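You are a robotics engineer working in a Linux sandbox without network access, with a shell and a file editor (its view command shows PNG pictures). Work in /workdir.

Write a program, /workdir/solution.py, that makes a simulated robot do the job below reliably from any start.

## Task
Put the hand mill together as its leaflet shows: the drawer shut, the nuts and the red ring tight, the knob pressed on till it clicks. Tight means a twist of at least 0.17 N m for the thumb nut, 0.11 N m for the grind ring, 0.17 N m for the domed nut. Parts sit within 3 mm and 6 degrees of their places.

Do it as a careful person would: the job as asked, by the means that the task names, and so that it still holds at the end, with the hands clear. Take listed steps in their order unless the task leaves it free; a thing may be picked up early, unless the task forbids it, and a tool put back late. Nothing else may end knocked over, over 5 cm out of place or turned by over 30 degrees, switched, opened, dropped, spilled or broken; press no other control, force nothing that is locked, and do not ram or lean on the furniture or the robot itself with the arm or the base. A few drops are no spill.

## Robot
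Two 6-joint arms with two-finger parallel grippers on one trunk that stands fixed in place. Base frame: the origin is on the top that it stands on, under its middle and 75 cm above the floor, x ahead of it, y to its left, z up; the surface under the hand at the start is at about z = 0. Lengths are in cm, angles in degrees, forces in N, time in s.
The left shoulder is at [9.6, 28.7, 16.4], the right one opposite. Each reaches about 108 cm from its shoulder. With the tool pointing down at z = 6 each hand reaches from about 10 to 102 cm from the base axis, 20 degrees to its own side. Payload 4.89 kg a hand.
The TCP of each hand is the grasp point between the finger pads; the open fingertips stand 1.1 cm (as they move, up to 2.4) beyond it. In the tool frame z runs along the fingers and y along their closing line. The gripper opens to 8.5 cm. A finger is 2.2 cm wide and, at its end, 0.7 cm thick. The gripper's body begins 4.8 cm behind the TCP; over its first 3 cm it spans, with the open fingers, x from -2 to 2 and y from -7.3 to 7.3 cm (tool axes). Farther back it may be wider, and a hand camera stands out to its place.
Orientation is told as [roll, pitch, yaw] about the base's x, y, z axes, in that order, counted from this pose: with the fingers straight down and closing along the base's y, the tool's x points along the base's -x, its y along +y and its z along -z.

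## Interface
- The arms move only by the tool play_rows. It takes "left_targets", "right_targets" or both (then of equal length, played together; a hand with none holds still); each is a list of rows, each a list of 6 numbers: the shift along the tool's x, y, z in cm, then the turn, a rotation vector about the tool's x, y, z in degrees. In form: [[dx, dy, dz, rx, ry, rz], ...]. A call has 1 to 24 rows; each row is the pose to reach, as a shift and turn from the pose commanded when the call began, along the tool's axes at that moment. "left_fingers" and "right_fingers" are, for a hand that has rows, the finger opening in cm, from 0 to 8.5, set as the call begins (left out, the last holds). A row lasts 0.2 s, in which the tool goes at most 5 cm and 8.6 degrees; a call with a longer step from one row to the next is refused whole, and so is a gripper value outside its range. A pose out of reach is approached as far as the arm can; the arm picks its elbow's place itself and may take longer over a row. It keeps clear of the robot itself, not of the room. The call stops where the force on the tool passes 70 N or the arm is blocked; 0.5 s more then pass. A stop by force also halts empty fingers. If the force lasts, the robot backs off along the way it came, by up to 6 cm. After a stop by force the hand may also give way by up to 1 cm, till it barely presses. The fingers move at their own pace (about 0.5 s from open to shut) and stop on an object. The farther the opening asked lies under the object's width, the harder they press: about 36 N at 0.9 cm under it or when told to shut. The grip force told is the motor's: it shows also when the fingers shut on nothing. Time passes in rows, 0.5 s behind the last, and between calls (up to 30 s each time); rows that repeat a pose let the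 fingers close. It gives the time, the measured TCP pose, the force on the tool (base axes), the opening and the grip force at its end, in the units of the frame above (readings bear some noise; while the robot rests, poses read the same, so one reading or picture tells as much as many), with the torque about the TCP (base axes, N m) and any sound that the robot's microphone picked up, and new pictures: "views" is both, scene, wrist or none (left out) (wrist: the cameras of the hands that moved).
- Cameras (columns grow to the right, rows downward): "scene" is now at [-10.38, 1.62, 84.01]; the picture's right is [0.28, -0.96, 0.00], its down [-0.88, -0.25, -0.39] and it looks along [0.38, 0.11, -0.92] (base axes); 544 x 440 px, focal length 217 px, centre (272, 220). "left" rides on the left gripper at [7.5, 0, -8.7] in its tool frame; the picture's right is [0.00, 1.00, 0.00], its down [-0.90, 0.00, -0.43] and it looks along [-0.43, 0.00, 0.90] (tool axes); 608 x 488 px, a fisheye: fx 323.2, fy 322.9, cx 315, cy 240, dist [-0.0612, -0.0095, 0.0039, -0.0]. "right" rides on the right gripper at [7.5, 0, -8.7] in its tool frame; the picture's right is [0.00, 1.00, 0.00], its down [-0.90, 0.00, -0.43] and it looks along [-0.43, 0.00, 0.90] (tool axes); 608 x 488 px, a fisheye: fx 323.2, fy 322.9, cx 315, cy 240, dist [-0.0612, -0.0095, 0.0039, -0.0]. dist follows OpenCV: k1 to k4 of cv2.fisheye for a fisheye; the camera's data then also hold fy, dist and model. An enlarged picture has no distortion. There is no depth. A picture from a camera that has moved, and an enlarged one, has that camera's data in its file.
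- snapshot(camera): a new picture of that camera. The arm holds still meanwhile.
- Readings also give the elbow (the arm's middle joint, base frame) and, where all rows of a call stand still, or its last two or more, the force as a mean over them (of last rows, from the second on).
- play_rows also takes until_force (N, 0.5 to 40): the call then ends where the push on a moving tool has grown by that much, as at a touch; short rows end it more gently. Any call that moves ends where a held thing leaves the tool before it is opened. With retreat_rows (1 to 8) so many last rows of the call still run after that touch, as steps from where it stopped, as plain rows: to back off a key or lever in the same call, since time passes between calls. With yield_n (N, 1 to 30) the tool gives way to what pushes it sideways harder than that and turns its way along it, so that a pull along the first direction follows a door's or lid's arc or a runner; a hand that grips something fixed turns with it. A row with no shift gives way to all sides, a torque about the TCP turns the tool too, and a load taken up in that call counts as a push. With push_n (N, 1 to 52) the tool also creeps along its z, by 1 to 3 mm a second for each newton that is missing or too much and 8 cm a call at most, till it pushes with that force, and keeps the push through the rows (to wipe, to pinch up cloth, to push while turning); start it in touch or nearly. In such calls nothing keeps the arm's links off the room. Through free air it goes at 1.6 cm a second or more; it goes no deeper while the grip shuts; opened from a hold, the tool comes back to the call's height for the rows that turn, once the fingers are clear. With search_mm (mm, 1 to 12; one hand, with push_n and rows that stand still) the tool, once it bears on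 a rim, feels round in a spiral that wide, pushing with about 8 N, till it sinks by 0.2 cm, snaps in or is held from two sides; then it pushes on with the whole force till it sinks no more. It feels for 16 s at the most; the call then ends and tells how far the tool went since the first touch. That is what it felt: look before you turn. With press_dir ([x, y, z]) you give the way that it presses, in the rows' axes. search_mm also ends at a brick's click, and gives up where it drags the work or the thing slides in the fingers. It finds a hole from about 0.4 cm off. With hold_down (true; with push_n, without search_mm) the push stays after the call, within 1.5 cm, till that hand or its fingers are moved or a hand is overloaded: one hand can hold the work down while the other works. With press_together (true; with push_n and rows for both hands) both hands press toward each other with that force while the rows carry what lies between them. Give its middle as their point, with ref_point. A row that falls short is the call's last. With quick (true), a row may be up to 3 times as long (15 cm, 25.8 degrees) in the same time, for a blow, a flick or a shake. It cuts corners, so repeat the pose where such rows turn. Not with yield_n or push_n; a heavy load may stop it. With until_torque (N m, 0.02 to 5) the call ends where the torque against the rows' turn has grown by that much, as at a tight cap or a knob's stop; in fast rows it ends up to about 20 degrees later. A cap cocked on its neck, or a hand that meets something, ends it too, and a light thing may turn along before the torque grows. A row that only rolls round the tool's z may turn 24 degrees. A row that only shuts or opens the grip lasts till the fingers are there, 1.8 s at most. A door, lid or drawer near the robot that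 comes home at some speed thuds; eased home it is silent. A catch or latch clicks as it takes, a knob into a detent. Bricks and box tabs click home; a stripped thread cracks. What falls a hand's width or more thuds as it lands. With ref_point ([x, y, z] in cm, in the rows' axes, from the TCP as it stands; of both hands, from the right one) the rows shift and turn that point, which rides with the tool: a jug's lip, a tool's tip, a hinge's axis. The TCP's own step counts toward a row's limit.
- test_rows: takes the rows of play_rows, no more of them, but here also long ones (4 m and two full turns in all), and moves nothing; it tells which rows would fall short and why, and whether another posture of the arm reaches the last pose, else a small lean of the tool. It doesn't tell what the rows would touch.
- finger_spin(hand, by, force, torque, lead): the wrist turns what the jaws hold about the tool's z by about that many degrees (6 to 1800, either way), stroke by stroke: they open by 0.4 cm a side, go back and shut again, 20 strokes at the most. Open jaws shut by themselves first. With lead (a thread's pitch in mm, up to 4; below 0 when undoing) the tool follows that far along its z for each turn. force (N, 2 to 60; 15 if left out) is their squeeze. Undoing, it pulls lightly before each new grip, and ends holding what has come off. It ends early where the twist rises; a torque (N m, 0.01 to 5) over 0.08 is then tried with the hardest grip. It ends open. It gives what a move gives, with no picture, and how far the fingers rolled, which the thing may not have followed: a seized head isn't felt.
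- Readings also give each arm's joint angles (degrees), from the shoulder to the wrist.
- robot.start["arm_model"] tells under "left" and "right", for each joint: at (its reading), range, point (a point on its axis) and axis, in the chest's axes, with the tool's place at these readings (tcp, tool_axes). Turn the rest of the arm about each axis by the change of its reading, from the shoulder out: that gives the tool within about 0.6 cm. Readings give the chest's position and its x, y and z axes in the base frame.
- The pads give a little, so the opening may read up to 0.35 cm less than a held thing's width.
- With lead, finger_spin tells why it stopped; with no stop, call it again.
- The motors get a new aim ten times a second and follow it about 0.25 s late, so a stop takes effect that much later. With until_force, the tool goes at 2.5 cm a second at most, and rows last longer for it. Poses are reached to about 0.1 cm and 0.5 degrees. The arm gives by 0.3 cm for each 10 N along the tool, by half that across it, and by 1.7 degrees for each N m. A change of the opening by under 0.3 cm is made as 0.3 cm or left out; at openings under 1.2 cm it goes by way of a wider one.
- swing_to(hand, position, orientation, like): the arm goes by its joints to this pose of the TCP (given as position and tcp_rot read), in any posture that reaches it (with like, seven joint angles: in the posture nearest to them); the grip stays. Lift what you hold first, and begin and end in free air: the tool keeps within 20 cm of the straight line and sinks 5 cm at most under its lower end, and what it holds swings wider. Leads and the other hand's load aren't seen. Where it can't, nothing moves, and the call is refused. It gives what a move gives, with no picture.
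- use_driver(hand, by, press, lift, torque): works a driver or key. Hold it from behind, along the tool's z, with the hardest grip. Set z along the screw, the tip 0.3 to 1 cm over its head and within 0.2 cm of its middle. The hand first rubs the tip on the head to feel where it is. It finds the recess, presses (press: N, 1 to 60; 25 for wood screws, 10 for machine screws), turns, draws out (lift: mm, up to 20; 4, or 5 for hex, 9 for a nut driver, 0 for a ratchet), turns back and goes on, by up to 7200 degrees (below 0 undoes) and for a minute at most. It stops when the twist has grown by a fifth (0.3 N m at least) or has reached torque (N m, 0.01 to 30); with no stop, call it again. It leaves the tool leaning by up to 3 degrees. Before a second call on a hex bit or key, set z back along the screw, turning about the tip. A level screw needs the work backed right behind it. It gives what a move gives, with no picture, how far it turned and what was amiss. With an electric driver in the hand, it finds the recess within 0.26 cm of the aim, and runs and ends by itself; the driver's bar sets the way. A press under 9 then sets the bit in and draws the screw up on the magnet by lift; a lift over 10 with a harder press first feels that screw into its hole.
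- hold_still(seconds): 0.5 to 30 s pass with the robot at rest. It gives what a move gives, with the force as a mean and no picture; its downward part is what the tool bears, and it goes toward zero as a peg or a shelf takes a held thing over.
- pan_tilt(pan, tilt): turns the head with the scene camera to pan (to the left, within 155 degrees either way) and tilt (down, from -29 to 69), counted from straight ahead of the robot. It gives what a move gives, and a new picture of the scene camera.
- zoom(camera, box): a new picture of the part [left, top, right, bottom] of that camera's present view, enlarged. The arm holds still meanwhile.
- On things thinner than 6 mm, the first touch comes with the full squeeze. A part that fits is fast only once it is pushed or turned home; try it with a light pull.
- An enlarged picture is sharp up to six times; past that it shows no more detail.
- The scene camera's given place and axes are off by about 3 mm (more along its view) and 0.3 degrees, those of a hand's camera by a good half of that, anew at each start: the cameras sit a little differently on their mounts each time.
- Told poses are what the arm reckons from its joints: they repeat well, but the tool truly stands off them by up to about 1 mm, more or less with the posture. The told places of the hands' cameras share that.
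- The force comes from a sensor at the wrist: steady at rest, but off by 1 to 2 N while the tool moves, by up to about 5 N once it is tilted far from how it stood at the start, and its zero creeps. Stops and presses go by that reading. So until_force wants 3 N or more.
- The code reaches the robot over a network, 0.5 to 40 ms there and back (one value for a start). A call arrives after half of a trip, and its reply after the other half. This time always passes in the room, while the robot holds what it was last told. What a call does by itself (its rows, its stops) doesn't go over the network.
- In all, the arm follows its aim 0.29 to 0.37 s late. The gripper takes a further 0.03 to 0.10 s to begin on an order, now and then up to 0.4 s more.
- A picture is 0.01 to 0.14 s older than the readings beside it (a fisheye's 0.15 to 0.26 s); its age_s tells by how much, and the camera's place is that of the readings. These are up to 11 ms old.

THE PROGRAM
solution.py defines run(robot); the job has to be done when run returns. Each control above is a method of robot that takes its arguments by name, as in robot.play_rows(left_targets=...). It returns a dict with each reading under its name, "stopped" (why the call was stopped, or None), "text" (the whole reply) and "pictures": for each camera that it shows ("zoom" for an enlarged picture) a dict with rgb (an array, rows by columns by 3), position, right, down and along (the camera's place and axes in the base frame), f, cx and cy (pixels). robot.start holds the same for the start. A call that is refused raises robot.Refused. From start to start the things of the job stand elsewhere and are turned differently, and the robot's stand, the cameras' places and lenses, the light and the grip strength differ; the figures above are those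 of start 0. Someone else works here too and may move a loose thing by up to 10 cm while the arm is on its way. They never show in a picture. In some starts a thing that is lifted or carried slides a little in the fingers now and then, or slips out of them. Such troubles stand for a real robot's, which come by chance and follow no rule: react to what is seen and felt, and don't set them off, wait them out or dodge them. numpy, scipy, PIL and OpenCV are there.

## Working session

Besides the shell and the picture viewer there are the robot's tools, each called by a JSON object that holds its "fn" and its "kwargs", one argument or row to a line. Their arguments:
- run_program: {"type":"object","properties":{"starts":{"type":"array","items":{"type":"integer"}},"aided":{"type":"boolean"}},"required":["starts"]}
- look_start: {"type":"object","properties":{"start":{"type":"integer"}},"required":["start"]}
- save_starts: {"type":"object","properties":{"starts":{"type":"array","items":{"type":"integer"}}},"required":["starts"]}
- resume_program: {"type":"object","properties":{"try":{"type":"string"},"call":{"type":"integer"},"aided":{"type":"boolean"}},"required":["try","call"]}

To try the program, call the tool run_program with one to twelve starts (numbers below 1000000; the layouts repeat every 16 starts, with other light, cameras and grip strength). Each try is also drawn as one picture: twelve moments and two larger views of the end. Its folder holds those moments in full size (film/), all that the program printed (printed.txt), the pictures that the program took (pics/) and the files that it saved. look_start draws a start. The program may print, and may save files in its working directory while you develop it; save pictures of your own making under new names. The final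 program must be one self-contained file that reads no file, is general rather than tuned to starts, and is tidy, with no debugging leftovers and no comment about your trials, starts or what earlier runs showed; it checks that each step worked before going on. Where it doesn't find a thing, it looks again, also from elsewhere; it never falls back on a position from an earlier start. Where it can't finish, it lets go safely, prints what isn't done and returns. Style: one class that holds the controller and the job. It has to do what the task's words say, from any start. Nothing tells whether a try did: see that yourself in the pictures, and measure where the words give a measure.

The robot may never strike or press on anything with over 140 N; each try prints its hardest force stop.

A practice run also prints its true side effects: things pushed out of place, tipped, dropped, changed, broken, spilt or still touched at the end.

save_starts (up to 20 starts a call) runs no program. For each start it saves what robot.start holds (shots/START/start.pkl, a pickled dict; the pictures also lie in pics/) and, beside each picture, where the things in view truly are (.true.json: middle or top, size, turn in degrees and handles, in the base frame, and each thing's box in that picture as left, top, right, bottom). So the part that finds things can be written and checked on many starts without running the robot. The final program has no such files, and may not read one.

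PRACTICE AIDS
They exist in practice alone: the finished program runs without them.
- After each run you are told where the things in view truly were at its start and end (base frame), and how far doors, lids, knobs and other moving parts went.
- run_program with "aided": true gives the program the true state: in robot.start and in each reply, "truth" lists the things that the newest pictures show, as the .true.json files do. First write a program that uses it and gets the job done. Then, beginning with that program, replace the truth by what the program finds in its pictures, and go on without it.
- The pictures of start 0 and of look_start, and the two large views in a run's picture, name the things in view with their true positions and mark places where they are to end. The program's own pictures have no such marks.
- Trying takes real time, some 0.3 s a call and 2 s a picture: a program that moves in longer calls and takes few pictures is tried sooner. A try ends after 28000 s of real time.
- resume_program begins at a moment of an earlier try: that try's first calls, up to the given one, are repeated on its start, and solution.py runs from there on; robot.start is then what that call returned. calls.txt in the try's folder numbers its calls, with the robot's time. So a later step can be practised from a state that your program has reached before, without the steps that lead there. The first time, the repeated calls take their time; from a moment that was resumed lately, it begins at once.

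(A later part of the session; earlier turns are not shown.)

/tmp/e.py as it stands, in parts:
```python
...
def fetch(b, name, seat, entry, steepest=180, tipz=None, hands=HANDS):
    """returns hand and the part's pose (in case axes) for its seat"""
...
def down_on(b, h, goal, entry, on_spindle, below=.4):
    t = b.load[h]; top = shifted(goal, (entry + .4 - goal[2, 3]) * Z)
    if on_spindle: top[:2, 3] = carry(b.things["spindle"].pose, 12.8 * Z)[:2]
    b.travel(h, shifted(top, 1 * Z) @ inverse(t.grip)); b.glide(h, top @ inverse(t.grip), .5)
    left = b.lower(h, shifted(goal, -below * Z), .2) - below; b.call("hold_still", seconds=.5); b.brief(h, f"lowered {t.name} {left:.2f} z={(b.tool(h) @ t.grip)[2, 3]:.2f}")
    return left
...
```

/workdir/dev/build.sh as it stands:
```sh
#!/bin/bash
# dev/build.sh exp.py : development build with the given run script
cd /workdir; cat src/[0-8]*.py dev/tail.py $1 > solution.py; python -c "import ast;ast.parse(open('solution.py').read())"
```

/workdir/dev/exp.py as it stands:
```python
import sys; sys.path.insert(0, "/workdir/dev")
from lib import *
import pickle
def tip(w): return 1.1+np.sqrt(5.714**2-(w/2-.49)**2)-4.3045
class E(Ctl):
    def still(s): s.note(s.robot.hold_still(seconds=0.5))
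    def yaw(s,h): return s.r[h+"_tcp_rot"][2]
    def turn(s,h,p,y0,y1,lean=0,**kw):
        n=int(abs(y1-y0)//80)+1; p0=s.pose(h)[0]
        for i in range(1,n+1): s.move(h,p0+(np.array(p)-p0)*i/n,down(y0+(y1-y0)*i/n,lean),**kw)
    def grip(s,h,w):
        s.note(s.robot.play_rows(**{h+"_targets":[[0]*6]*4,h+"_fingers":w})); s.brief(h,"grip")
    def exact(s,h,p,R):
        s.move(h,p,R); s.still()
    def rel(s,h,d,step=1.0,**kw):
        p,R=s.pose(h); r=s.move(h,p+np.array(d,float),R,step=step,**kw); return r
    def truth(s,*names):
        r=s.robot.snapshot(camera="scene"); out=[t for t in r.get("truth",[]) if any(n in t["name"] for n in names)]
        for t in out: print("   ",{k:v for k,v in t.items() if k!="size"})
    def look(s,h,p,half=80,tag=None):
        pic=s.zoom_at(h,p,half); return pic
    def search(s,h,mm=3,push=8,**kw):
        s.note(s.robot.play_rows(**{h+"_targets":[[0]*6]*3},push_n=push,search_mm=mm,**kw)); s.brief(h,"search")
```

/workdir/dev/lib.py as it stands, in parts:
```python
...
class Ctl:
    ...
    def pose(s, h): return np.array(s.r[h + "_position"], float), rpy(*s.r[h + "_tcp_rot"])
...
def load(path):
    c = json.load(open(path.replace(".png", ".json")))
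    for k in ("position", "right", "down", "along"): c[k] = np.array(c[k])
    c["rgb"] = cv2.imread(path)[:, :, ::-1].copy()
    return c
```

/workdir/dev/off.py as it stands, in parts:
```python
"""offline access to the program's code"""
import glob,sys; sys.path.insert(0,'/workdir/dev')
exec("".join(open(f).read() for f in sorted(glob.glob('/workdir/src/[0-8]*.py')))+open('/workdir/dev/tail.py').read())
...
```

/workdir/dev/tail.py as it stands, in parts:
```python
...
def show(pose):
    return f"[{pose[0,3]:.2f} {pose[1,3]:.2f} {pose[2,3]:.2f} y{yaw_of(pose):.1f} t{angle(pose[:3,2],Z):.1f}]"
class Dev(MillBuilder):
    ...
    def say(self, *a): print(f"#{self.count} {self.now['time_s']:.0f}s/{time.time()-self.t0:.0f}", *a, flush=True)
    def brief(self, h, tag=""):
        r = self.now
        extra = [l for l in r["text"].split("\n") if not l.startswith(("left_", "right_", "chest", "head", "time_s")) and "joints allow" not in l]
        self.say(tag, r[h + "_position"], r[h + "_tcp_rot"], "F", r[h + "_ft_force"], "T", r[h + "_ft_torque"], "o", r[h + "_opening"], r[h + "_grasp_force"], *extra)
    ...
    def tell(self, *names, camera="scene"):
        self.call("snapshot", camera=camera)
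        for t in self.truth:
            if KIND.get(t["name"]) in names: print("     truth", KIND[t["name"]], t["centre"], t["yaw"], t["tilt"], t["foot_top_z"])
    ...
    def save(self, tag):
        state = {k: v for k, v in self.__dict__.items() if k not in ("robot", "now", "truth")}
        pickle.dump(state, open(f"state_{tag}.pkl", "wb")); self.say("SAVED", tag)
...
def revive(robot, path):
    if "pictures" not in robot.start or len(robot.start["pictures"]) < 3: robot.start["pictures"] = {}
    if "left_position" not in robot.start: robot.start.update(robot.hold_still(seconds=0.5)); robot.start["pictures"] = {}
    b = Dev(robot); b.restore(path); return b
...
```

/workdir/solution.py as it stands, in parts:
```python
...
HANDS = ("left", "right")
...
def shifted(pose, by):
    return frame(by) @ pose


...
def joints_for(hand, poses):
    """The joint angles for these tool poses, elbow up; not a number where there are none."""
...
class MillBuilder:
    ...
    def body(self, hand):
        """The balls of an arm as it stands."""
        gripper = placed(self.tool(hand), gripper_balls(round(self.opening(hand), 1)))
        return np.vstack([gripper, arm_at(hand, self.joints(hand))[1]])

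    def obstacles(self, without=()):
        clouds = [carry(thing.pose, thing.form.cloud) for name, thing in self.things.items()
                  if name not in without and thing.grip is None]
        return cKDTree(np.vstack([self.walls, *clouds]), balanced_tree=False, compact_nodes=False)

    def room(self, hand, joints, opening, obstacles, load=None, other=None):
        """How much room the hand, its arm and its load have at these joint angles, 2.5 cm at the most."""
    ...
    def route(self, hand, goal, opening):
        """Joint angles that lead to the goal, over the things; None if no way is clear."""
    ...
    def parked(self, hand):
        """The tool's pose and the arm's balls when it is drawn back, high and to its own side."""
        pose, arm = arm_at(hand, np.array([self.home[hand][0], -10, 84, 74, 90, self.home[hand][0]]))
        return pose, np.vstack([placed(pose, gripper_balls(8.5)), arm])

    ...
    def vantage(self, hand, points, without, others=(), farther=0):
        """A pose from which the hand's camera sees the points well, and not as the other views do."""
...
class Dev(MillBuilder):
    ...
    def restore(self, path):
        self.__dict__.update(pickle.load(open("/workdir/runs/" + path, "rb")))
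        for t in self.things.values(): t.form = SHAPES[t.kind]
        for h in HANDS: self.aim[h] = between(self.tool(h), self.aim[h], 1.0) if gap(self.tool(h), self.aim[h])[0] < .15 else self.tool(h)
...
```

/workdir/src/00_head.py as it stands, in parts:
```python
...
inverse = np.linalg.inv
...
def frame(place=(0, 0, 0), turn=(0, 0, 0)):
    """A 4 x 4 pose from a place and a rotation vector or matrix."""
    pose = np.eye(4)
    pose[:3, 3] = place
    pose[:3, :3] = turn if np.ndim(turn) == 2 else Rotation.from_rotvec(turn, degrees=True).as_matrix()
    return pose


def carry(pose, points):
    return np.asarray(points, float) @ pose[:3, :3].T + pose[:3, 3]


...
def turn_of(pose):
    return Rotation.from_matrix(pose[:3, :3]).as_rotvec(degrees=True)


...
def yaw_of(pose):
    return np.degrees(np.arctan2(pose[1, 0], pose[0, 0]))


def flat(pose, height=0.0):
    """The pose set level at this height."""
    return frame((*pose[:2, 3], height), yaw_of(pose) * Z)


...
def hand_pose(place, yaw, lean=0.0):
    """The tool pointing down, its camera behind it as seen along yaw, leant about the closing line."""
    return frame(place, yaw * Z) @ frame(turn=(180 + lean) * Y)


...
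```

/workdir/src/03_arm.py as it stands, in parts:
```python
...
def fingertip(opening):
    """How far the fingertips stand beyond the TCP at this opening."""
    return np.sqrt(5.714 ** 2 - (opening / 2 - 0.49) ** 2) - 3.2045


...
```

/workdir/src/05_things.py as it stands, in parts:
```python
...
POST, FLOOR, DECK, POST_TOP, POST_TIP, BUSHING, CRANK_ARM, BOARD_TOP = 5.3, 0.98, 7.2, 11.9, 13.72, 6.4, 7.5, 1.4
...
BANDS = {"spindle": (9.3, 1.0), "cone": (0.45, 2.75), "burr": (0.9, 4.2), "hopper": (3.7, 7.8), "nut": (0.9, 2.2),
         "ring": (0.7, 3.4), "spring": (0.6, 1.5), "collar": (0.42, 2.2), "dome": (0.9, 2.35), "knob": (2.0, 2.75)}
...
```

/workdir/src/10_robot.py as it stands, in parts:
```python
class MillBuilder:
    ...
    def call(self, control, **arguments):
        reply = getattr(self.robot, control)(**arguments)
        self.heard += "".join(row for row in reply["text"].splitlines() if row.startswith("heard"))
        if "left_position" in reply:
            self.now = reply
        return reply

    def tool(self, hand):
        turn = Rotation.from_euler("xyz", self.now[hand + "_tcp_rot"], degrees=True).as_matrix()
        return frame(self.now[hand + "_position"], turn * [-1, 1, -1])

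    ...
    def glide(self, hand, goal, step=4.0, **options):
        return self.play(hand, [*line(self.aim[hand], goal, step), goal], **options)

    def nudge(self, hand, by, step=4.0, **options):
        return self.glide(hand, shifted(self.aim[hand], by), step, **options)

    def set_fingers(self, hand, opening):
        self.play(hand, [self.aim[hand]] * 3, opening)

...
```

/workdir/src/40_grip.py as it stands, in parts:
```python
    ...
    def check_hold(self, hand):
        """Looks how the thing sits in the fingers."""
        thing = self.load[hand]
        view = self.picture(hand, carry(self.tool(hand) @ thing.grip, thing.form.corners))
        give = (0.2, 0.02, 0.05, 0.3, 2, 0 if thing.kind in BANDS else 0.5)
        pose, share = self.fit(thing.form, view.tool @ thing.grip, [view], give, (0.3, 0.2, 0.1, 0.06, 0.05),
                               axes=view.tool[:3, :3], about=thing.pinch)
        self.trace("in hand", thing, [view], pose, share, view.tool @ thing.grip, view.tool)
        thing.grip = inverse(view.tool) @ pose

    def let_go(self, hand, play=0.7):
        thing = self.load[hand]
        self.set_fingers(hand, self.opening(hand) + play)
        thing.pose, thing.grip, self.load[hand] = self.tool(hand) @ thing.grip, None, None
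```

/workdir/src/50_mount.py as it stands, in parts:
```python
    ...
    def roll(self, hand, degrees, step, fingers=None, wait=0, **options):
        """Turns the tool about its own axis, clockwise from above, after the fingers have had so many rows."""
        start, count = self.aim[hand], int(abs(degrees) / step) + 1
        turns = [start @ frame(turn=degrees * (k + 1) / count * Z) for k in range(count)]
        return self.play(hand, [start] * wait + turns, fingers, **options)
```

{"fn": "resume_program", "kwargs": {
  "try": "018_start0",
  "call": 226,
  "aided": true
}}

```text
start 0: the program ran to its end; ended at 580 s after 68 calls; force stops 0; side effects: mill nut0 is still touched; picture: runs/019_start0/film.png
truly, at the start (base frame, cm): mill case middle [32.0, 9.6, 6.9], turned -90.0 degrees; grounds drawer middle [14.9, 19.7, 1.9], turned 104.0 degrees; mill spindle middle [40.3, -19.5, 6.8], turned -90.0 degrees; cone burr middle [47.2, 18.5, 0.9], turned -140.0 degrees; ring burr middle [37.9, 22.3, 0.9], turned 6.0 degrees; bean hopper middle [17.6, 33.6, 2.1], turned 178.0 degrees; bearing bridge middle [30.9, 36.1, 0.9], turned 14.0 degrees; mill spring middle [33.9, -5.8, 2.0], turned 103.0 degrees; mill crank middle [46.4, -14.7, 1.1], turned 82.0 degrees; thumb nut middle [43.5, 3.4, 0.7], turned 156.0 degrees; grind ring middle [21.1, -12.1, 0.7], turned -67.0 degrees; domed nut middle [51.6, -1.8, 0.9], turned 15.0 degrees; crank knob middle [28.8, -26.1, 1.5], turned 108.0 degrees; dispenser tap leaflet middle [64.2, -50.0, 13.3], turned -90.0 degrees; hand mill leaflet middle [64.2, 13.0, 13.3], turned -90.0 degrees; pizza box lid flap middle [38.5, 58.5, 0.2], turned to 0.0 degrees (shut 90.0, open 0.0)
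truly, at the end (base frame, cm): mill case middle [32.7, 9.4, 6.9], turned -90.0 degrees; grounds drawer middle [31.5, 9.3, 2.9], turned -90.0 degrees; mill spindle middle [32.6, 9.4, 11.8], turned -60.0 degrees; cone burr middle [32.6, 9.4, 7.5], turned -166.0 degrees; ring burr middle [32.7, 9.4, 7.5], turned 19.0 degrees; bean hopper middle [32.7, 9.5, 9.7], turned 166.0 degrees; bearing bridge middle [32.7, 9.4, 12.7], turned 91.0 degrees; mill spring middle [33.9, -5.8, 2.0], turned 103.0 degrees; spring collar middle [12.6, -14.9, 0.4], turned -154.0 degrees; mill crank middle [46.4, -14.7, 1.1], turned 82.0 degrees; thumb nut middle [32.7, 4.1, 13.3], turned 61.0 degrees; thumb nut middle [22.7, 0.6, 0.7], turned 12.0 degrees; grind ring middle [21.1, -12.1, 0.7], turned -67.0 degrees; domed nut middle [51.6, -1.8, 0.9], turned 15.0 degrees; crank knob middle [28.8, -26.1, 1.5], turned 108.0 degrees; mill parts board middle [34.8, -11.5, 1.1], turned -90.0 degrees
truly, parts that move: pizza box lid flap turns from 90 (shut) to 0 (open) degrees: 0 at the start, 0 to 0 on the way, 0 at the end
o 2.13 36.0
#276 563s/104 slow 1 [32.72, 4.21, 15.76] [0.2, 0.0, -144.3] F [0.1, -4.4, -0.7] T [-0.08, -0.16, 0.02] o 2.2 35.9
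  STOP 278 play_rows stopped in row 17 (left hand): the torque grew by the amount asked; the commanded pose is now the measured one
#278 569s/110 slow 2 [32.71, 4.25, 15.68] [0.0, -0.1, -110.8] F [-0.1, -1.5, -0.4] T [-0.04, -0.05, -0.08] o 2.17 35.5 stopped in row 17 (left hand): the torque grew by the amount asked; the commanded pose is now the measured one
#279 570s/110 step 0 [32.71, 4.25, 15.68] [0.0, -0.2, -112.3] F [-0.1, 0.2, -0.3] T [-0.06, -0.02, 0.07] o 2.17 35.6
#280 571s/111 step 1 [32.72, 4.25, 15.68] [0.0, -0.2, -114.4] F [-0.4, 0.3, 0.3] T [-0.05, -0.05, 0.07] o 2.17 36.2
#281 572s/112 step 2 [32.72, 4.25, 15.68] [-0.1, -0.2, -116.4] F [0.6, -0.1, -0.7] T [0.0, 0.05, 0.07] o 2.17 35.6
     truth case [32.7, 9.4, 6.9] -90.0 0 [0.0, 13.7]
     truth nut [32.7, 4.1, 13.3] 71.0 0 [12.6, 14.0]
     truth nut [22.7, 0.6, 0.7] 12.0 0 [0.0, 1.4]
#283 573s/114 step 3 [32.73, 4.25, 15.68] [0.0, -0.2, -118.4] F [-0.2, 0.0, -0.4] T [0.01, -0.06, 0.07] o 2.17 35.6
#284 574s/114 step 4 [32.73, 4.25, 15.68] [0.0, -0.2, -120.5] F [-0.6, 0.0, -0.3] T [-0.01, -0.08, 0.09] o 2.17 35.8
#285 574s/115 step 5 [32.74, 4.25, 15.68] [0.0, -0.2, -122.4] F [-0.4, 0.5, 0.2] T [-0.03, -0.06, 0.07] o 2.17 35.6
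     truth case [32.7, 9.4, 6.9] -90.0 0 [0.0, 13.7]
     truth nut [32.7, 4.1, 13.3] 70.0 0 [12.6, 14.0]
     truth nut [22.7, 0.6, 0.7] 12.0 0 [0.0, 1.4]
#287 575s/117 step 6 [32.74, 4.25, 15.68] [0.0, -0.2, -124.3] F [-0.6, 0.4, 0.4] T [-0.07, -0.02, 0.1] o 2.13 36.0
#288 576s/118 step 7 [32.74, 4.25, 15.68] [0.0, -0.2, -126.2] F [-1.2, 0.4, 0.7] T [0.0, -0.11, 0.11] o 2.13 35.9
#289 577s/119 step 8 [32.75, 4.25, 15.68] [0.0, -0.2, -128.3] F [0.6, -0.6, -0.4] T [0.01, 0.0, 0.13] o 2.13 34.8
     truth case [32.7, 9.4, 6.9] -90.0 0 [0.0, 13.7]
     truth nut [32.7, 4.1, 13.3] 66.0 0 [12.6, 14.0]
     truth nut [22.7, 0.6, 0.7] 12.0 0 [0.0, 1.4]
#291 578s/121 step 9 [32.74, 4.27, 15.68] [0.1, -0.2, -130.1] F [1.1, -3.3, -0.7] T [0.01, 0.04, 0.13] o 2.13 36.0
#292 579s/122 step 10 [32.75, 4.27, 15.68] [0.0, -0.2, -132.1] F [-0.2, -0.2, 0.0] T [0.0, -0.02, 0.13] o 2.13 35.8
#293 580s/123 step 11 [32.76, 4.27, 15.68] [0.0, -0.3, -134.2] F [0.2, -0.3, -0.5] T [0.03, 0.02, 0.18] o 2.13 35.6
     truth case [32.7, 9.4, 6.9] -90.0 0 [0.0, 13.7]
     truth nut [32.7, 4.1, 13.3] 61.0 0 [12.6, 14.0]
     truth nut [22.7, 0.6, 0.7] 12.0 0 [0.0, 1.4]
```

```bash
cd /workdir; grep -v "22.7, 0.6" runs/019_start0/printed.txt | cut -c1-200
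```

```text
     truth nut [32.6, 4.2, 13.9] 76.0 0 [13.2, 14.6]
#228 460s/18 mid 270.7084190668313 left
#229 462s/19 top [32.62, 4.34, 16.29] [0.2, 0.1, -34.3] F [-0.5, 0.3, -0.7] T [-0.04, -0.07, 0.0] o 2.93 0.1
#230 464s/21 turn 0 [32.61, 4.26, 16.27] [0.0, -0.1, -144.0] F [-1.1, -0.3, -0.1] T [-0.03, -0.12, 0.02] o 2.17 36.0
#232 469s/24 turn 1 [32.62, 4.23, 16.24] [0.1, -0.3, -143.9] F [-2.9, -3.7, -0.6] T [-0.11, -0.05, 0.0] o 2.2 35.5
#234 474s/28 turn 2 [32.66, 4.25, 16.28] [0.0, 0.0, -144.3] F [1.6, -3.4, -0.3] T [-0.03, -0.02, 0.03] o 2.17 35.7
     truth case [32.6, 9.4, 6.9] -90.0 0 [0.0, 13.7]
     truth spindle [32.6, 9.4, 11.8] -60.0 0 [5.4, 18.2]
     truth nut [32.6, 4.1, 13.8] 107.0 0 [13.1, 14.5]
#238 479s/32 turn 3 [32.71, 4.27, 16.15] [0.4, 0.0, -144.4] F [1.7, -3.4, 0.1] T [-0.01, 0.06, 0.01] o 2.17 36.2
#240 484s/35 turn 4 [32.68, 4.24, 16.12] [0.2, 0.1, -144.5] F [1.8, -2.9, 0.0] T [-0.05, -0.11, 0.0] o 2.2 35.9
#242 489s/38 turn 5 [32.72, 4.24, 16.18] [0.3, 0.1, -143.9] F [0.5, -3.1, -0.4] T [-0.18, -0.11, 0.02] o 2.17 36.1
     truth case [32.6, 9.4, 6.9] -89.0 0 [0.0, 13.7]
     truth spindle [32.6, 9.4, 11.8] -59.0 0 [5.4, 18.2]
     truth nut [32.7, 4.1, 13.8] 138.0 0 [13.1, 14.5]
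#246 495s/43 turn 6 [32.65, 4.22, 16.01] [0.3, 0.2, -144.0] F [2.3, -3.2, -0.5] T [-0.2, -0.04, 0.03] o 2.17 35.9
#248 500s/47 turn 7 [32.64, 4.22, 16.0] [0.2, 0.2, -143.8] F [0.3, -3.7, -0.7] T [-0.2, -0.16, 0.01] o 2.2 35.5
#250 505s/51 turn 8 [32.72, 4.25, 16.06] [0.2, -0.1, -144.4] F [1.1, -3.3, -0.4] T [-0.07, -0.04, 0.01] o 2.13 35.7
     truth case [32.6, 9.4, 6.9] -90.0 0 [0.0, 13.7]
     truth spindle [32.6, 9.4, 11.8] -59.0 0 [5.4, 18.2]
     truth nut [32.7, 4.1, 13.7] 169.0 0 [13.0, 14.4]
#254 511s/56 turn 9 [32.63, 4.28, 15.95] [0.3, -0.1, -144.2] F [0.5, -2.2, -0.7] T [-0.08, -0.14, 0.01] o 2.17 36.3
#256 516s/59 turn 10 [32.66, 4.28, 15.94] [0.3, -0.1, -144.1] F [1.0, -1.9, -0.4] T [-0.12, -0.05, 0.02] o 2.2 35.8
#258 520s/62 turn 11 [32.69, 4.3, 15.94] [0.1, -0.1, -144.4] F [0.6, -3.0, -0.4] T [-0.04, -0.15, 0.01] o 2.13 36.0
     truth case [32.6, 9.4, 6.9] -90.0 0 [0.0, 13.7]
     truth spindle [32.6, 9.4, 11.8] -60.0 0 [5.4, 18.2]
     truth nut [32.6, 4.1, 13.6] -160.0 0 [12.9, 14.3]
#262 526s/66 turn 12 [32.64, 4.21, 15.82] [0.3, 0.1, -144.0] F [1.6, -3.7, -0.6] T [-0.2, 0.05, 0.01] o 2.2 35.6
#264 532s/72 turn 13 [32.72, 4.23, 15.87] [0.2, 0.2, -144.0] F [0.8, -4.1, -0.3] T [-0.11, -0.11, 0.0] o 2.2 36.2
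#266 537s/77 turn 14 [32.7, 4.23, 15.85] [0.1, 0.0, -144.0] F [0.1, -3.8, -0.6] T [-0.2, -0.14, 0.02] o 2.13 35.3
     truth case [32.6, 9.4, 6.9] -90.0 0 [0.0, 13.7]
     truth spindle [32.6, 9.4, 11.8] -60.0 0 [5.4, 18.2]
     truth nut [32.6, 4.1, 13.5] -129.0 0 [12.8, 14.2]
#270 543s/83 turn 15 [32.65, 4.3, 15.74] [0.4, 0.1, -144.0] F [0.5, -1.9, 0.0] T [-0.09, -0.09, 0.02] o 2.2 36.1
#272 548s/87 turn 16 [32.66, 4.23, 15.83] [-0.1, -0.2, -144.0] F [1.7, -2.9, -0.9] T [-0.07, 0.04, 0.03] o 2.2 36.3
#273 550s/89 SAVED nearly
#274 555s/95 slow 0 [32.68, 4.23, 15.71] [0.0, 0.2, -144.2] F [0.3, -3.9, -0.7] T [0.03, -0.08, 0.01] o 2.13 36.0
#276 563s/104 slow 1 [32.72, 4.21, 15.76] [0.2, 0.0, -144.3] F [0.1, -4.4, -0.7] T [-0.08, -0.16, 0.02] o 2.2 35.9
  STOP 278 play_rows stopped in row 17 (left hand): the torque grew by the amount asked; the commanded pose is now the measured one
#278 569s/110 slow 2 [32.71, 4.25, 15.68] [0.0, -0.1, -110.8] F [-0.1, -1.5, -0.4] T [-0.04, -0.05, -0.08] o 2.17 35.5 stopped in row 17 (left hand): the torque grew by the amount asked; the commanded
#279 570s/110 step 0 [32.71, 4.25, 15.68] [0.0, -0.2, -112.3] F [-0.1, 0.2, -0.3] T [-0.06, -0.02, 0.07] o 2.17 35.6
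#280 571s/111 step 1 [32.72, 4.25, 15.68] [0.0, -0.2, -114.4] F [-0.4, 0.3, 0.3] T [-0.05, -0.05, 0.07] o 2.17 36.2
#281 572s/112 step 2 [32.72, 4.25, 15.68] [-0.1, -0.2, -116.4] F [0.6, -0.1, -0.7] T [0.0, 0.05, 0.07] o 2.17 35.6
     truth case [32.7, 9.4, 6.9] -90.0 0 [0.0, 13.7]
     truth nut [32.7, 4.1, 13.3] 71.0 0 [12.6, 14.0]
#283 573s/114 step 3 [32.73, 4.25, 15.68] [0.0, -0.2, -118.4] F [-0.2, 0.0, -0.4] T [0.01, -0.06, 0.07] o 2.17 35.6
#284 574s/114 step 4 [32.73, 4.25, 15.68] [0.0, -0.2, -120.5] F [-0.6, 0.0, -0.3] T [-0.01, -0.08, 0.09] o 2.17 35.8
#285 574s/115 step 5 [32.74, 4.25, 15.68] [0.0, -0.2, -122.4] F [-0.4, 0.5, 0.2] T [-0.03, -0.06, 0.07] o 2.17 35.6
     truth case [32.7, 9.4, 6.9] -90.0 0 [0.0, 13.7]
     truth nut [32.7, 4.1, 13.3] 70.0 0 [12.6, 14.0]
#287 575s/117 step 6 [32.74, 4.25, 15.68] [0.0, -0.2, -124.3] F [-0.6, 0.4, 0.4] T [-0.07, -0.02, 0.1] o 2.13 36.0
#288 576s/118 step 7 [32.74, 4.25, 15.68] [0.0, -0.2, -126.2] F [-1.2, 0.4, 0.7] T [0.0, -0.11, 0.11] o 2.13 35.9
#289 577s/119 step 8 [32.75, 4.25, 15.68] [0.0, -0.2, -128.3] F [0.6, -0.6, -0.4] T [0.01, 0.0, 0.13] o 2.13 34.8
     truth case [32.7, 9.4, 6.9] -90.0 0 [0.0, 13.7]
     truth nut [32.7, 4.1, 13.3] 66.0 0 [12.6, 14.0]
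#291 578s/121 step 9 [32.74, 4.27, 15.68] [0.1, -0.2, -130.1] F [1.1, -3.3, -0.7] T [0.01, 0.04, 0.13] o 2.13 36.0
#292 579s/122 step 10 [32.75, 4.27, 15.68] [0.0, -0.2, -132.1] F [-0.2, -0.2, 0.0] T [0.0, -0.02, 0.13] o 2.13 35.8
#293 580s/123 step 11 [32.76, 4.27, 15.68] [0.0, -0.3, -134.2] F [0.2, -0.3, -0.5] T [0.03, 0.02, 0.18] o 2.13 35.6
     truth case [32.7, 9.4, 6.9] -90.0 0 [0.0, 13.7]
     truth nut [32.7, 4.1, 13.3] 61.0 0 [12.6, 14.0]
```

```bash
cd /workdir
cat > dev/e4.py <<'E'
def run(robot):
    b = revive(robot, "019_start0/state_nearly.pkl"); h = "left"; b.aim[h] = b.tool(h)
    b.roll(h, -100, 23, 3.0, 3); b.tell("nut", "case", camera=h); b.set_fingers(h, 0); b.brief(h, "shut")
    for k in range(20):
        b.roll(h, 4, 5); b.call("snapshot", camera=h)
        b.say(k, b.now[h + "_tcp_rot"][2], b.now[h + "_ft_torque"][2], b.now[h + "_opening"], [(t["yaw"]) for t in b.truth if t["name"] == "mill case" or t["name"] == "thumb nut" and t["centre"][2] > 5])
    print(b.now["text"]); print([t for t in b.truth if t["name"] == "thumb nut"])
E
cat dev/common.py dev/e4.py > /tmp/e.py; dev/build.sh /tmp/e.py
```

```text
(no output)
```

{"fn": "resume_program", "kwargs": {
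  "try": "019_start0",
  "call": 294,
  "aided": true
}}

```text
start 0: the program ran to its end; ended at 601 s after 43 calls; force stops 0; side effects: mill nut0 is still touched; picture: runs/020_start0/film.png
truly, at the start (base frame, cm): mill case middle [32.0, 9.6, 6.9], turned -90.0 degrees; grounds drawer middle [14.9, 19.7, 1.9], turned 104.0 degrees; mill spindle middle [40.3, -19.5, 6.8], turned -90.0 degrees; cone burr middle [47.2, 18.5, 0.9], turned -140.0 degrees; ring burr middle [37.9, 22.3, 0.9], turned 6.0 degrees; bean hopper middle [17.6, 33.6, 2.1], turned 178.0 degrees; bearing bridge middle [30.9, 36.1, 0.9], turned 14.0 degrees; mill spring middle [33.9, -5.8, 2.0], turned 103.0 degrees; mill crank middle [46.4, -14.7, 1.1], turned 82.0 degrees; thumb nut middle [43.5, 3.4, 0.7], turned 156.0 degrees; grind ring middle [21.1, -12.1, 0.7], turned -67.0 degrees; domed nut middle [51.6, -1.8, 0.9], turned 15.0 degrees; crank knob middle [28.8, -26.1, 1.5], turned 108.0 degrees; dispenser tap leaflet middle [64.2, -50.0, 13.3], turned -90.0 degrees; hand mill leaflet middle [64.2, 13.0, 13.3], turned -90.0 degrees; pizza box lid flap middle [38.5, 58.5, 0.2], turned to 0.0 degrees (shut 90.0, open 0.0)
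truly, at the end (base frame, cm): mill case middle [32.7, 9.5, 6.9], turned -90.0 degrees; grounds drawer middle [31.5, 9.4, 2.9], turned -90.0 degrees; mill spindle middle [32.7, 9.5, 11.8], turned -60.0 degrees; cone burr middle [32.7, 9.5, 7.5], turned -166.0 degrees; ring burr middle [32.7, 9.6, 7.5], turned 18.0 degrees; bean hopper middle [32.8, 9.6, 9.7], turned 166.0 degrees; bearing bridge middle [32.7, 9.5, 12.7], turned 90.0 degrees; mill spring middle [33.9, -5.8, 2.0], turned 103.0 degrees; spring collar middle [12.6, -14.9, 0.4], turned -154.0 degrees; mill crank middle [46.4, -14.7, 1.1], turned 82.0 degrees; thumb nut middle [32.6, 4.2, 13.3], turned 50.0 degrees; thumb nut middle [22.7, 0.6, 0.7], turned 12.0 degrees; grind ring middle [21.1, -12.1, 0.7], turned -67.0 degrees; domed nut middle [51.6, -1.8, 0.9], turned 15.0 degrees; crank knob middle [28.8, -26.1, 1.5], turned 108.0 degrees; mill parts board middle [34.8, -11.5, 1.1], turned -90.0 degrees
truly, parts that move: pizza box lid flap turns from 90 (shut) to 0 (open) degrees: 0 at the start, 0 to 0 on the way, 0 at the end
     truth case [32.7, 9.4, 6.9] -90.0 0 [0.0, 13.7]
     truth nut [32.7, 4.1, 13.3] 61.0 0 [12.6, 14.0]
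     truth nut [22.7, 0.6, 0.7] 12.0 0 [0.0, 1.4]
#276 583s/95 shut [32.73, 4.19, 15.78] [-0.3, -0.3, -34.5] F [0.7, -3.5, -0.6] T [0.05, -0.01, -0.02] o 2.17 35.8
#278 584s/96 0 -38.5 0.04 2.17 [-90.0, 61.0]
#280 585s/98 1 -42.2 0.13 2.13 [-90.0, 61.0]
#282 586s/100 2 -46.0 0.16 2.13 [-90.0, 60.0]
#284 587s/102 3 -49.9 0.27 2.17 [-90.0, 58.0]
#286 588s/104 4 -53.9 0.27 2.17 [-90.0, 55.0]
#288 588s/106 5 -57.9 0.31 2.17 [-91.0, 52.0]
#290 589s/107 6 -61.9 0.25 2.2 [-91.0, 52.0]
#292 590s/109 7 -66.0 0.15 2.2 [-91.0, 51.0]
#294 591s/111 8 -70.0 0.17 2.2 [-91.0, 51.0]
#296 592s/112 9 -74.2 0.1 2.2 [-90.0, 52.0]
#298 593s/114 10 -78.4 0.0 2.17 [-90.0, 52.0]
#300 594s/116 11 -82.2 0.15 2.13 [-90.0, 52.0]
#302 595s/117 12 -86.0 0.24 2.13 [-90.0, 51.0]
#304 596s/119 13 -90.0 0.31 2.17 [-90.0, 51.0]
#306 596s/121 14 -94.0 0.25 2.2 [-90.0, 51.0]
#308 597s/123 15 -98.1 0.22 2.2 [-90.0, 50.0]
#310 598s/124 16 -102.1 0.13 2.2 [-90.0, 50.0]
#312 599s/126 17 -106.2 0.11 2.17 [-90.0, 50.0]
#314 600s/128 18 -110.4 0.06 2.17 [-90.0, 50.0]
#316 601s/129 19 -114.1 0.17 2.13 [-90.0, 50.0]
time_s: 600.9
left_position: [32.68, 4.31, 15.72]
left_tcp_rot: [-0.2, 0.0, -114.1]
left_ft_force: [-0.4, 0.4, -0.8]
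left_ft_torque: [-0.06, -0.05, 0.17]
left_opening: 2.13
left_grasp_force: 35.3
left_joint angles: [37.8, -0.1, 0.0, 119.0, 118.7, 90.0, -76.3]
left_elbow: [5.49, 41.48, 58.9]
right_position: [46.29, -28.27, 44.91]
right_tcp_rot: [0.2, -0.1, 0.2]
right_ft_force: [0.2, 0.1, -0.7]
right_ft_torque: [-0.03, 0.03, -0.03]
right_opening: 8.51
right_grasp_force: 0.1
right_joint angles: [0.4, -9.9, 0.0, 83.9, 74.0, 89.8, 0.2]
right_elbow: [-1.3, -41.41, 58.3]
left joints allow a turn about the tool's z of: [90.0, -250.0]
chest position: [0.02, 0.01, 16.4]
chest axes: [[1.0, 0.0, 0.0], [0.0, 1.0, 0.0], [0.0, 0.0, 1.0]]
head pan, tilt: [16.1, 66.8]
[{'name': 'thumb nut', 'centre': [32.6, 4.2, 13.3], 'size': [2.2, 2.2, 1.4], 'yaw': 50.0, 'tilt': 0, 'foot_top_z': [12.6, 14.0]}, {'name': 'thumb nut', 'centre': [22.7, 0.6, 0.7], 'size': [2.2, 2.2, 1.4], 'yaw': 12.0, 'tilt': 0, 'foot_top_z': [0.0, 1.4]}]
```

```bash
cd /workdir; grep -v "22.7, 0.6" runs/020_start0/printed.txt | cut -c1-200 | head -28
```

```text
     truth case [32.7, 9.4, 6.9] -90.0 0 [0.0, 13.7]
     truth nut [32.7, 4.1, 13.3] 61.0 0 [12.6, 14.0]
#276 583s/95 shut [32.73, 4.19, 15.78] [-0.3, -0.3, -34.5] F [0.7, -3.5, -0.6] T [0.05, -0.01, -0.02] o 2.17 35.8
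#278 584s/96 0 -38.5 0.04 2.17 [-90.0, 61.0]
#280 585s/98 1 -42.2 0.13 2.13 [-90.0, 61.0]
#282 586s/100 2 -46.0 0.16 2.13 [-90.0, 60.0]
#284 587s/102 3 -49.9 0.27 2.17 [-90.0, 58.0]
#286 588s/104 4 -53.9 0.27 2.17 [-90.0, 55.0]
#288 588s/106 5 -57.9 0.31 2.17 [-91.0, 52.0]
#290 589s/107 6 -61.9 0.25 2.2 [-91.0, 52.0]
#292 590s/109 7 -66.0 0.15 2.2 [-91.0, 51.0]
#294 591s/111 8 -70.0 0.17 2.2 [-91.0, 51.0]
#296 592s/112 9 -74.2 0.1 2.2 [-90.0, 52.0]
#298 593s/114 10 -78.4 0.0 2.17 [-90.0, 52.0]
#300 594s/116 11 -82.2 0.15 2.13 [-90.0, 52.0]
#302 595s/117 12 -86.0 0.24 2.13 [-90.0, 51.0]
#304 596s/119 13 -90.0 0.31 2.17 [-90.0, 51.0]
#306 596s/121 14 -94.0 0.25 2.2 [-90.0, 51.0]
#308 597s/123 15 -98.1 0.22 2.2 [-90.0, 50.0]
#310 598s/124 16 -102.1 0.13 2.2 [-90.0, 50.0]
#312 599s/126 17 -106.2 0.11 2.17 [-90.0, 50.0]
#314 600s/128 18 -110.4 0.06 2.17 [-90.0, 50.0]
#316 601s/129 19 -114.1 0.17 2.13 [-90.0, 50.0]
time_s: 600.9
left_position: [32.68, 4.31, 15.72]
left_tcp_rot: [-0.2, 0.0, -114.1]
left_ft_force: [-0.4, 0.4, -0.8]
left_ft_torque: [-0.06, -0.05, 0.17]
```

```bash
cd /workdir
cat >> src/50_mount.py <<'E'

    def twist(self, hand):
        return self.now[hand + "_ft_torque"][2]

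    def screw(self, hand, thing, seat, middle, span, wanted):
        """Runs a part that rests on its thread down to its seat, stroke by stroke, and tightens it.
        Returns the turns that it made and the greatest twist felt."""
        width, turned_by, height = BANDS[thing.kind][1], 0, thing.pose[2, 3]
        self.glide(hand, hand_pose(carry(flat(thing.pose, height), (0.5 + fingertip(width)) * Z), middle + span / 2), 1.0)
        zero, sunk = self.twist(hand), 0
        while turned_by < (height - seat + 0.35) * 3600:
            start, last = self.aim[hand], turned_by + span > (height - seat - 0.1) * 3600
            stopped = self.roll(hand, span, 9 if last else 23, 0, 3, until_torque=0.08)
            done = turn_of(inverse(start) @ self.aim[hand])[2]
            turned_by += done
            self.brief(hand, f"stroke {turned_by:.0f}")
            if stopped:
                break
            self.roll(hand, -done, 23, width + 0.8, 2)
            if min(turned_by / 3600, height - seat) - sunk > 0.1:
                self.nudge(hand, -0.1 * Z)
                sunk += 0.1
        self.roll(hand, -done, 23, width + 0.8, 3)
        zero = self.twist(hand)
        self.set_fingers(hand, 0)
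        felt = []
        while len(felt) < span / 4 and max(felt, default=0) < wanted:
            self.roll(hand, 4, 5)
            felt.append(self.twist(hand) - zero)
        self.say("felt", np.array(felt), zero)
        self.set_fingers(hand, width + 0.8)
        return turned_by / 360, max(felt)
E
cat > dev/e4.py <<'E'
def run(robot):
    b = revive(robot, "019_start0/state_nearly.pkl"); h = "left"; b.aim[h] = b.tool(h)
    b.set_fingers(h, 3); b.nudge(h, 8 * Z); b.things["nut1"].pose[2, 3] = 12.6
    for name, x, z, entry, span, want in (("nut2", -POST, 12.6, 13.7, 110, .25), ("ring", 0, 12.6, 18.2, 160, .17)):
        h, goal = fetch(b, name, frame((x, 0, z + .3)), entry, 0)
        t = b.load[h]; down_on(b, h, goal, entry, x == 0); b.let_go(h, .8); t.fitted = True; b.tell(t.kind, camera=h); b.save(name + "on")
        C = b.things["case"].pose; t.pose = flat(goal, t.pose[2, 3] - C[2, 3]); b.say(show(t.pose))
        mid = yaw_of(C) + 180 * round((yaw_of(b.tool(h)) + 180 - yaw_of(C)) / 180) if x else yaw_of(b.tool(h)) + 180
        print(b.screw(h, t, z, mid, span, want)); b.nudge(h, 8 * Z); b.tell(t.kind, "case", "spindle", "cone", camera=h); t.pose[2, 3] = z; b.save(name)
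E
sed -i 's/give = (0.2, 0.02, 0.05, 0.3, 2, 0 if/give = (0.2, 0.02, 0.05, 0.1, 0.3 if thing.form.size < 2 else 2, 0 if/' src/40_grip.py
cat dev/common.py dev/e4.py > /tmp/e.py; dev/build.sh /tmp/e.py
```

```text
(no output)
```

{"fn": "resume_program", "kwargs": {
  "try": "020_start0",
  "call": 337,
  "aided": true
}}

```text
start 0: the program crashed; ended at 614 s after 5 calls; force stops 0; side effects: none; picture: runs/021_start0/film.png
truly, at the start (base frame, cm): mill case middle [32.0, 9.6, 6.9], turned -90.0 degrees; grounds drawer middle [14.9, 19.7, 1.9], turned 104.0 degrees; mill spindle middle [40.3, -19.5, 6.8], turned -90.0 degrees; cone burr middle [47.2, 18.5, 0.9], turned -140.0 degrees; ring burr middle [37.9, 22.3, 0.9], turned 6.0 degrees; bean hopper middle [17.6, 33.6, 2.1], turned 178.0 degrees; bearing bridge middle [30.9, 36.1, 0.9], turned 14.0 degrees; mill spring middle [33.9, -5.8, 2.0], turned 103.0 degrees; mill crank middle [46.4, -14.7, 1.1], turned 82.0 degrees; thumb nut middle [43.5, 3.4, 0.7], turned 156.0 degrees; grind ring middle [21.1, -12.1, 0.7], turned -67.0 degrees; domed nut middle [51.6, -1.8, 0.9], turned 15.0 degrees; crank knob middle [28.8, -26.1, 1.5], turned 108.0 degrees; dispenser tap leaflet middle [64.2, -50.0, 13.3], turned -90.0 degrees; hand mill leaflet middle [64.2, 13.0, 13.3], turned -90.0 degrees; pizza box lid flap middle [38.5, 58.5, 0.2], turned to 0.0 degrees (shut 90.0, open 0.0)
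truly, at the end (base frame, cm): mill case middle [32.7, 9.5, 6.9], turned -90.0 degrees; grounds drawer middle [31.5, 9.4, 2.9], turned -90.0 degrees; mill spindle middle [32.7, 9.5, 11.8], turned -60.0 degrees; cone burr middle [32.7, 9.5, 7.5], turned -166.0 degrees; ring burr middle [32.7, 9.6, 7.5], turned 18.0 degrees; bean hopper middle [32.8, 9.6, 9.7], turned 166.0 degrees; bearing bridge middle [32.7, 9.5, 12.7], turned 90.0 degrees; mill spring middle [33.9, -5.8, 2.0], turned 103.0 degrees; spring collar middle [12.6, -14.9, 0.4], turned -154.0 degrees; mill crank middle [46.4, -14.7, 1.1], turned 82.0 degrees; thumb nut middle [32.6, 4.2, 13.3], turned 50.0 degrees; thumb nut middle [22.7, 0.6, 0.7], turned 12.0 degrees; grind ring middle [21.1, -12.1, 0.7], turned -67.0 degrees; domed nut middle [51.6, -1.8, 0.9], turned 15.0 degrees; crank knob middle [28.8, -26.1, 1.5], turned 108.0 degrees; mill parts board middle [34.8, -11.5, 1.1], turned -90.0 degrees
truly, parts that move: pizza box lid flap turns from 90 (shut) to 0 (open) degrees: 0 at the start, 0 to 0 on the way, 0 at the end
Traceback (most recent call last):
  File "solution.py", line 1047, in run
    h, goal = fetch(b, name, frame((x, 0, z + .3)), entry, 0)
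              ~~~~~^^^^^^^^^^^^^^^^^^^^^^^^^^^^^^^^^^^^^^^^^^
  File "solution.py", line 1028, in fetch
    t = b.things[name]; inspect(b, name); C = b.things["case"].pose
                        ~~~~~~~^^^^^^^^^
  File "solution.py", line 1023, in inspect
    views = b.look_closely(hand, carry(t.pose, t.form.corners), [name])
  File "solution.py", line 749, in look_closely
    self.travel(hand, self.vantage(hand, points, without, views), None if self.load[hand] else 8.5)
    ~~~~~~~~~~~^^^^^^^^^^^^^^^^^^^^^^^^^^^^^^^^^^^^^^^^^^^^^^^^^^^^^^^^^^^^^^^^^^^^^^^^^^^^^^^^^^^^
  File "solution.py", line 564, in travel
    raise RuntimeError(f"the {hand} hand has no clear way")
RuntimeError: the right hand has no clear way
```

```bash
cd /workdir; cat runs/021_start0/printed.txt | cut -c1-150 | head -90
```

```text
Traceback (most recent call last):
  File "solution.py", line 1047, in run
    h, goal = fetch(b, name, frame((x, 0, z + .3)), entry, 0)
              ~~~~~^^^^^^^^^^^^^^^^^^^^^^^^^^^^^^^^^^^^^^^^^^
  File "solution.py", line 1028, in fetch
    t = b.things[name]; inspect(b, name); C = b.things["case"].pose
                        ~~~~~~~^^^^^^^^^
  File "solution.py", line 1023, in inspect
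    views = b.look_closely(hand, carry(t.pose, t.form.corners), [name])
  File "solution.py", line 749, in look_closely
    self.travel(hand, self.vantage(hand, points, without, views), None if self.load[hand] else 8.5)
    ~~~~~~~~~~~^^^^^^^^^^^^^^^^^^^^^^^^^^^^^^^^^^^^^^^^^^^^^^^^^^^^^^^^^^^^^^^^^^^^^^^^^^^^^^^^^^^^
  File "solution.py", line 564, in travel
    raise RuntimeError(f"the {hand} hand has no clear way")
RuntimeError: the right hand has no clear way
```

```bash
cd /workdir; cat dev/off.py; cat > dev/mock.py <<'E'
"""kinematic stand-in for the robot, for planning tests"""
import pickle, numpy as np
from scipy.spatial.transform import Rotation
class Mock:
    class Refused(Exception): pass
    def __init__(s, ns, start=0):
        s.ns = ns; s.start = pickle.load(open(f"/workdir/shots/{start % 16}/start.pkl", "rb")); s.now = dict(s.start); s.now.pop("pictures")
        s.pose = {h: ns["frame"](s.now[h + "_position"], Rotation.from_euler("xyz", s.now[h + "_tcp_rot"], degrees=True).as_matrix() * [-1, 1, -1]) for h in ("left", "right")}
        s.width = {h: 0 for h in s.pose}; s.log = []
    def put(s, h, P):
        s.pose[h] = P; j = s.ns["joints_for"](h, [P])[0]
        s.now[h + "_position"] = P[:3, 3].round(2); s.now[h + "_tcp_rot"] = Rotation.from_matrix(P[:3, :3] * [-1, 1, -1]).as_euler("xyz", degrees=True).round(2)
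        if np.isfinite(j).all(): s.now[h + "_joint angles"] = np.insert(j, 2, 0)
        else: print("   MOCK: out of joint range", h, P[:3, 3])
    def reply(s, **k): return {**s.now, "stopped": None, "text": "", **k}
    def play_rows(s, **a):
        for h in s.pose:
            rows = a.get(h + "_targets")
            if rows:
                assert 1 <= len(rows) <= 24
                P0 = prev = s.pose[h]
                for r in rows:
                    P = P0 @ s.ns["frame"](r[:3], r[3:]); d, t = s.ns["gap"](prev, P)
                    assert d <= 5 and (t <= 8.6 or t <= 24 and d < 1e-4), (d, t)
                    prev = P; s.log.append((h, P, s.now[h + "_opening"]))
                s.put(h, P); s.now["time_s"] += .5 + .2 * len(rows)
                if a.get(h + "_fingers") is not None: s.now[h + "_opening"] = max(a[h + "_fingers"], s.width[h])
        return s.reply()
    def hold_still(s, seconds): s.now["time_s"] += seconds + .5; return s.reply()
E
cat > /tmp/t.py <<'E'
import sys; sys.path.insert(0,"/workdir/dev")
exec(open("/workdir/solution.py").read())
from mock import Mock
m=Mock(globals()); b=Dev(m); b.restore("019_start0/state_nearly.pkl")
for h in HANDS: m.put(h,b.parked(h)[0]); b.now=m.reply(); b.aim[h]=b.tool(h)
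t=b.things["nut2"]; P=carry(t.pose,t.form.corners)
g=b.vantage("right",P,["nut2"]); print(show(g), joints_for("right",[g]))
print(b.room("right",joints_for("right",[shifted(g,z*Z) for z in range(0,40,2)]),8.5,b.obstacles(),None,b.body("left")))
print(b.route("right",g,8.5) is None)
E
python /tmp/t.py
```

```text
"""offline access to the program's code"""
import glob,sys; sys.path.insert(0,'/workdir/dev')
exec("".join(open(f).read() for f in sorted(glob.glob('/workdir/src/[0-8]*.py')))+open('/workdir/dev/tail.py').read())
from sheet import sheet
def blank(cls=None):
    b=object.__new__(cls or Dev); b.things={}; b.load=dict.fromkeys(HANDS); b.walls=np.zeros((0,3)); b.mount={c:np.eye(4) for c in (*HANDS,'scene')}; b.now={'time_s':0}; return b
b=blank()
def drawn(view,items,gain=1.25,r=18):
    im=(255*np.clip(view.rgb/255*gain,0,1)**.8).astype(np.uint8)
    for form,pose in items:
        for u,v in project(view,b.outline(form,pose,view)[0])-.5: cv2.circle(im,(int(u*16),int(v*16)),r,(0,255,0),-1,cv2.LINE_AA,4)
    return im
[23.43 1.87 7.87 y-120.0 t180.0] [[ 51.84   8.46 123.81 132.26  90.    -8.16]]
[2.5  2.5  2.5  2.5  2.5  2.5  2.46 1.81 1.29 0.87 0.56 0.34 0.2  0.14 0.15 0.24 0.4  0.64 0.97 1.4 ]
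False
```

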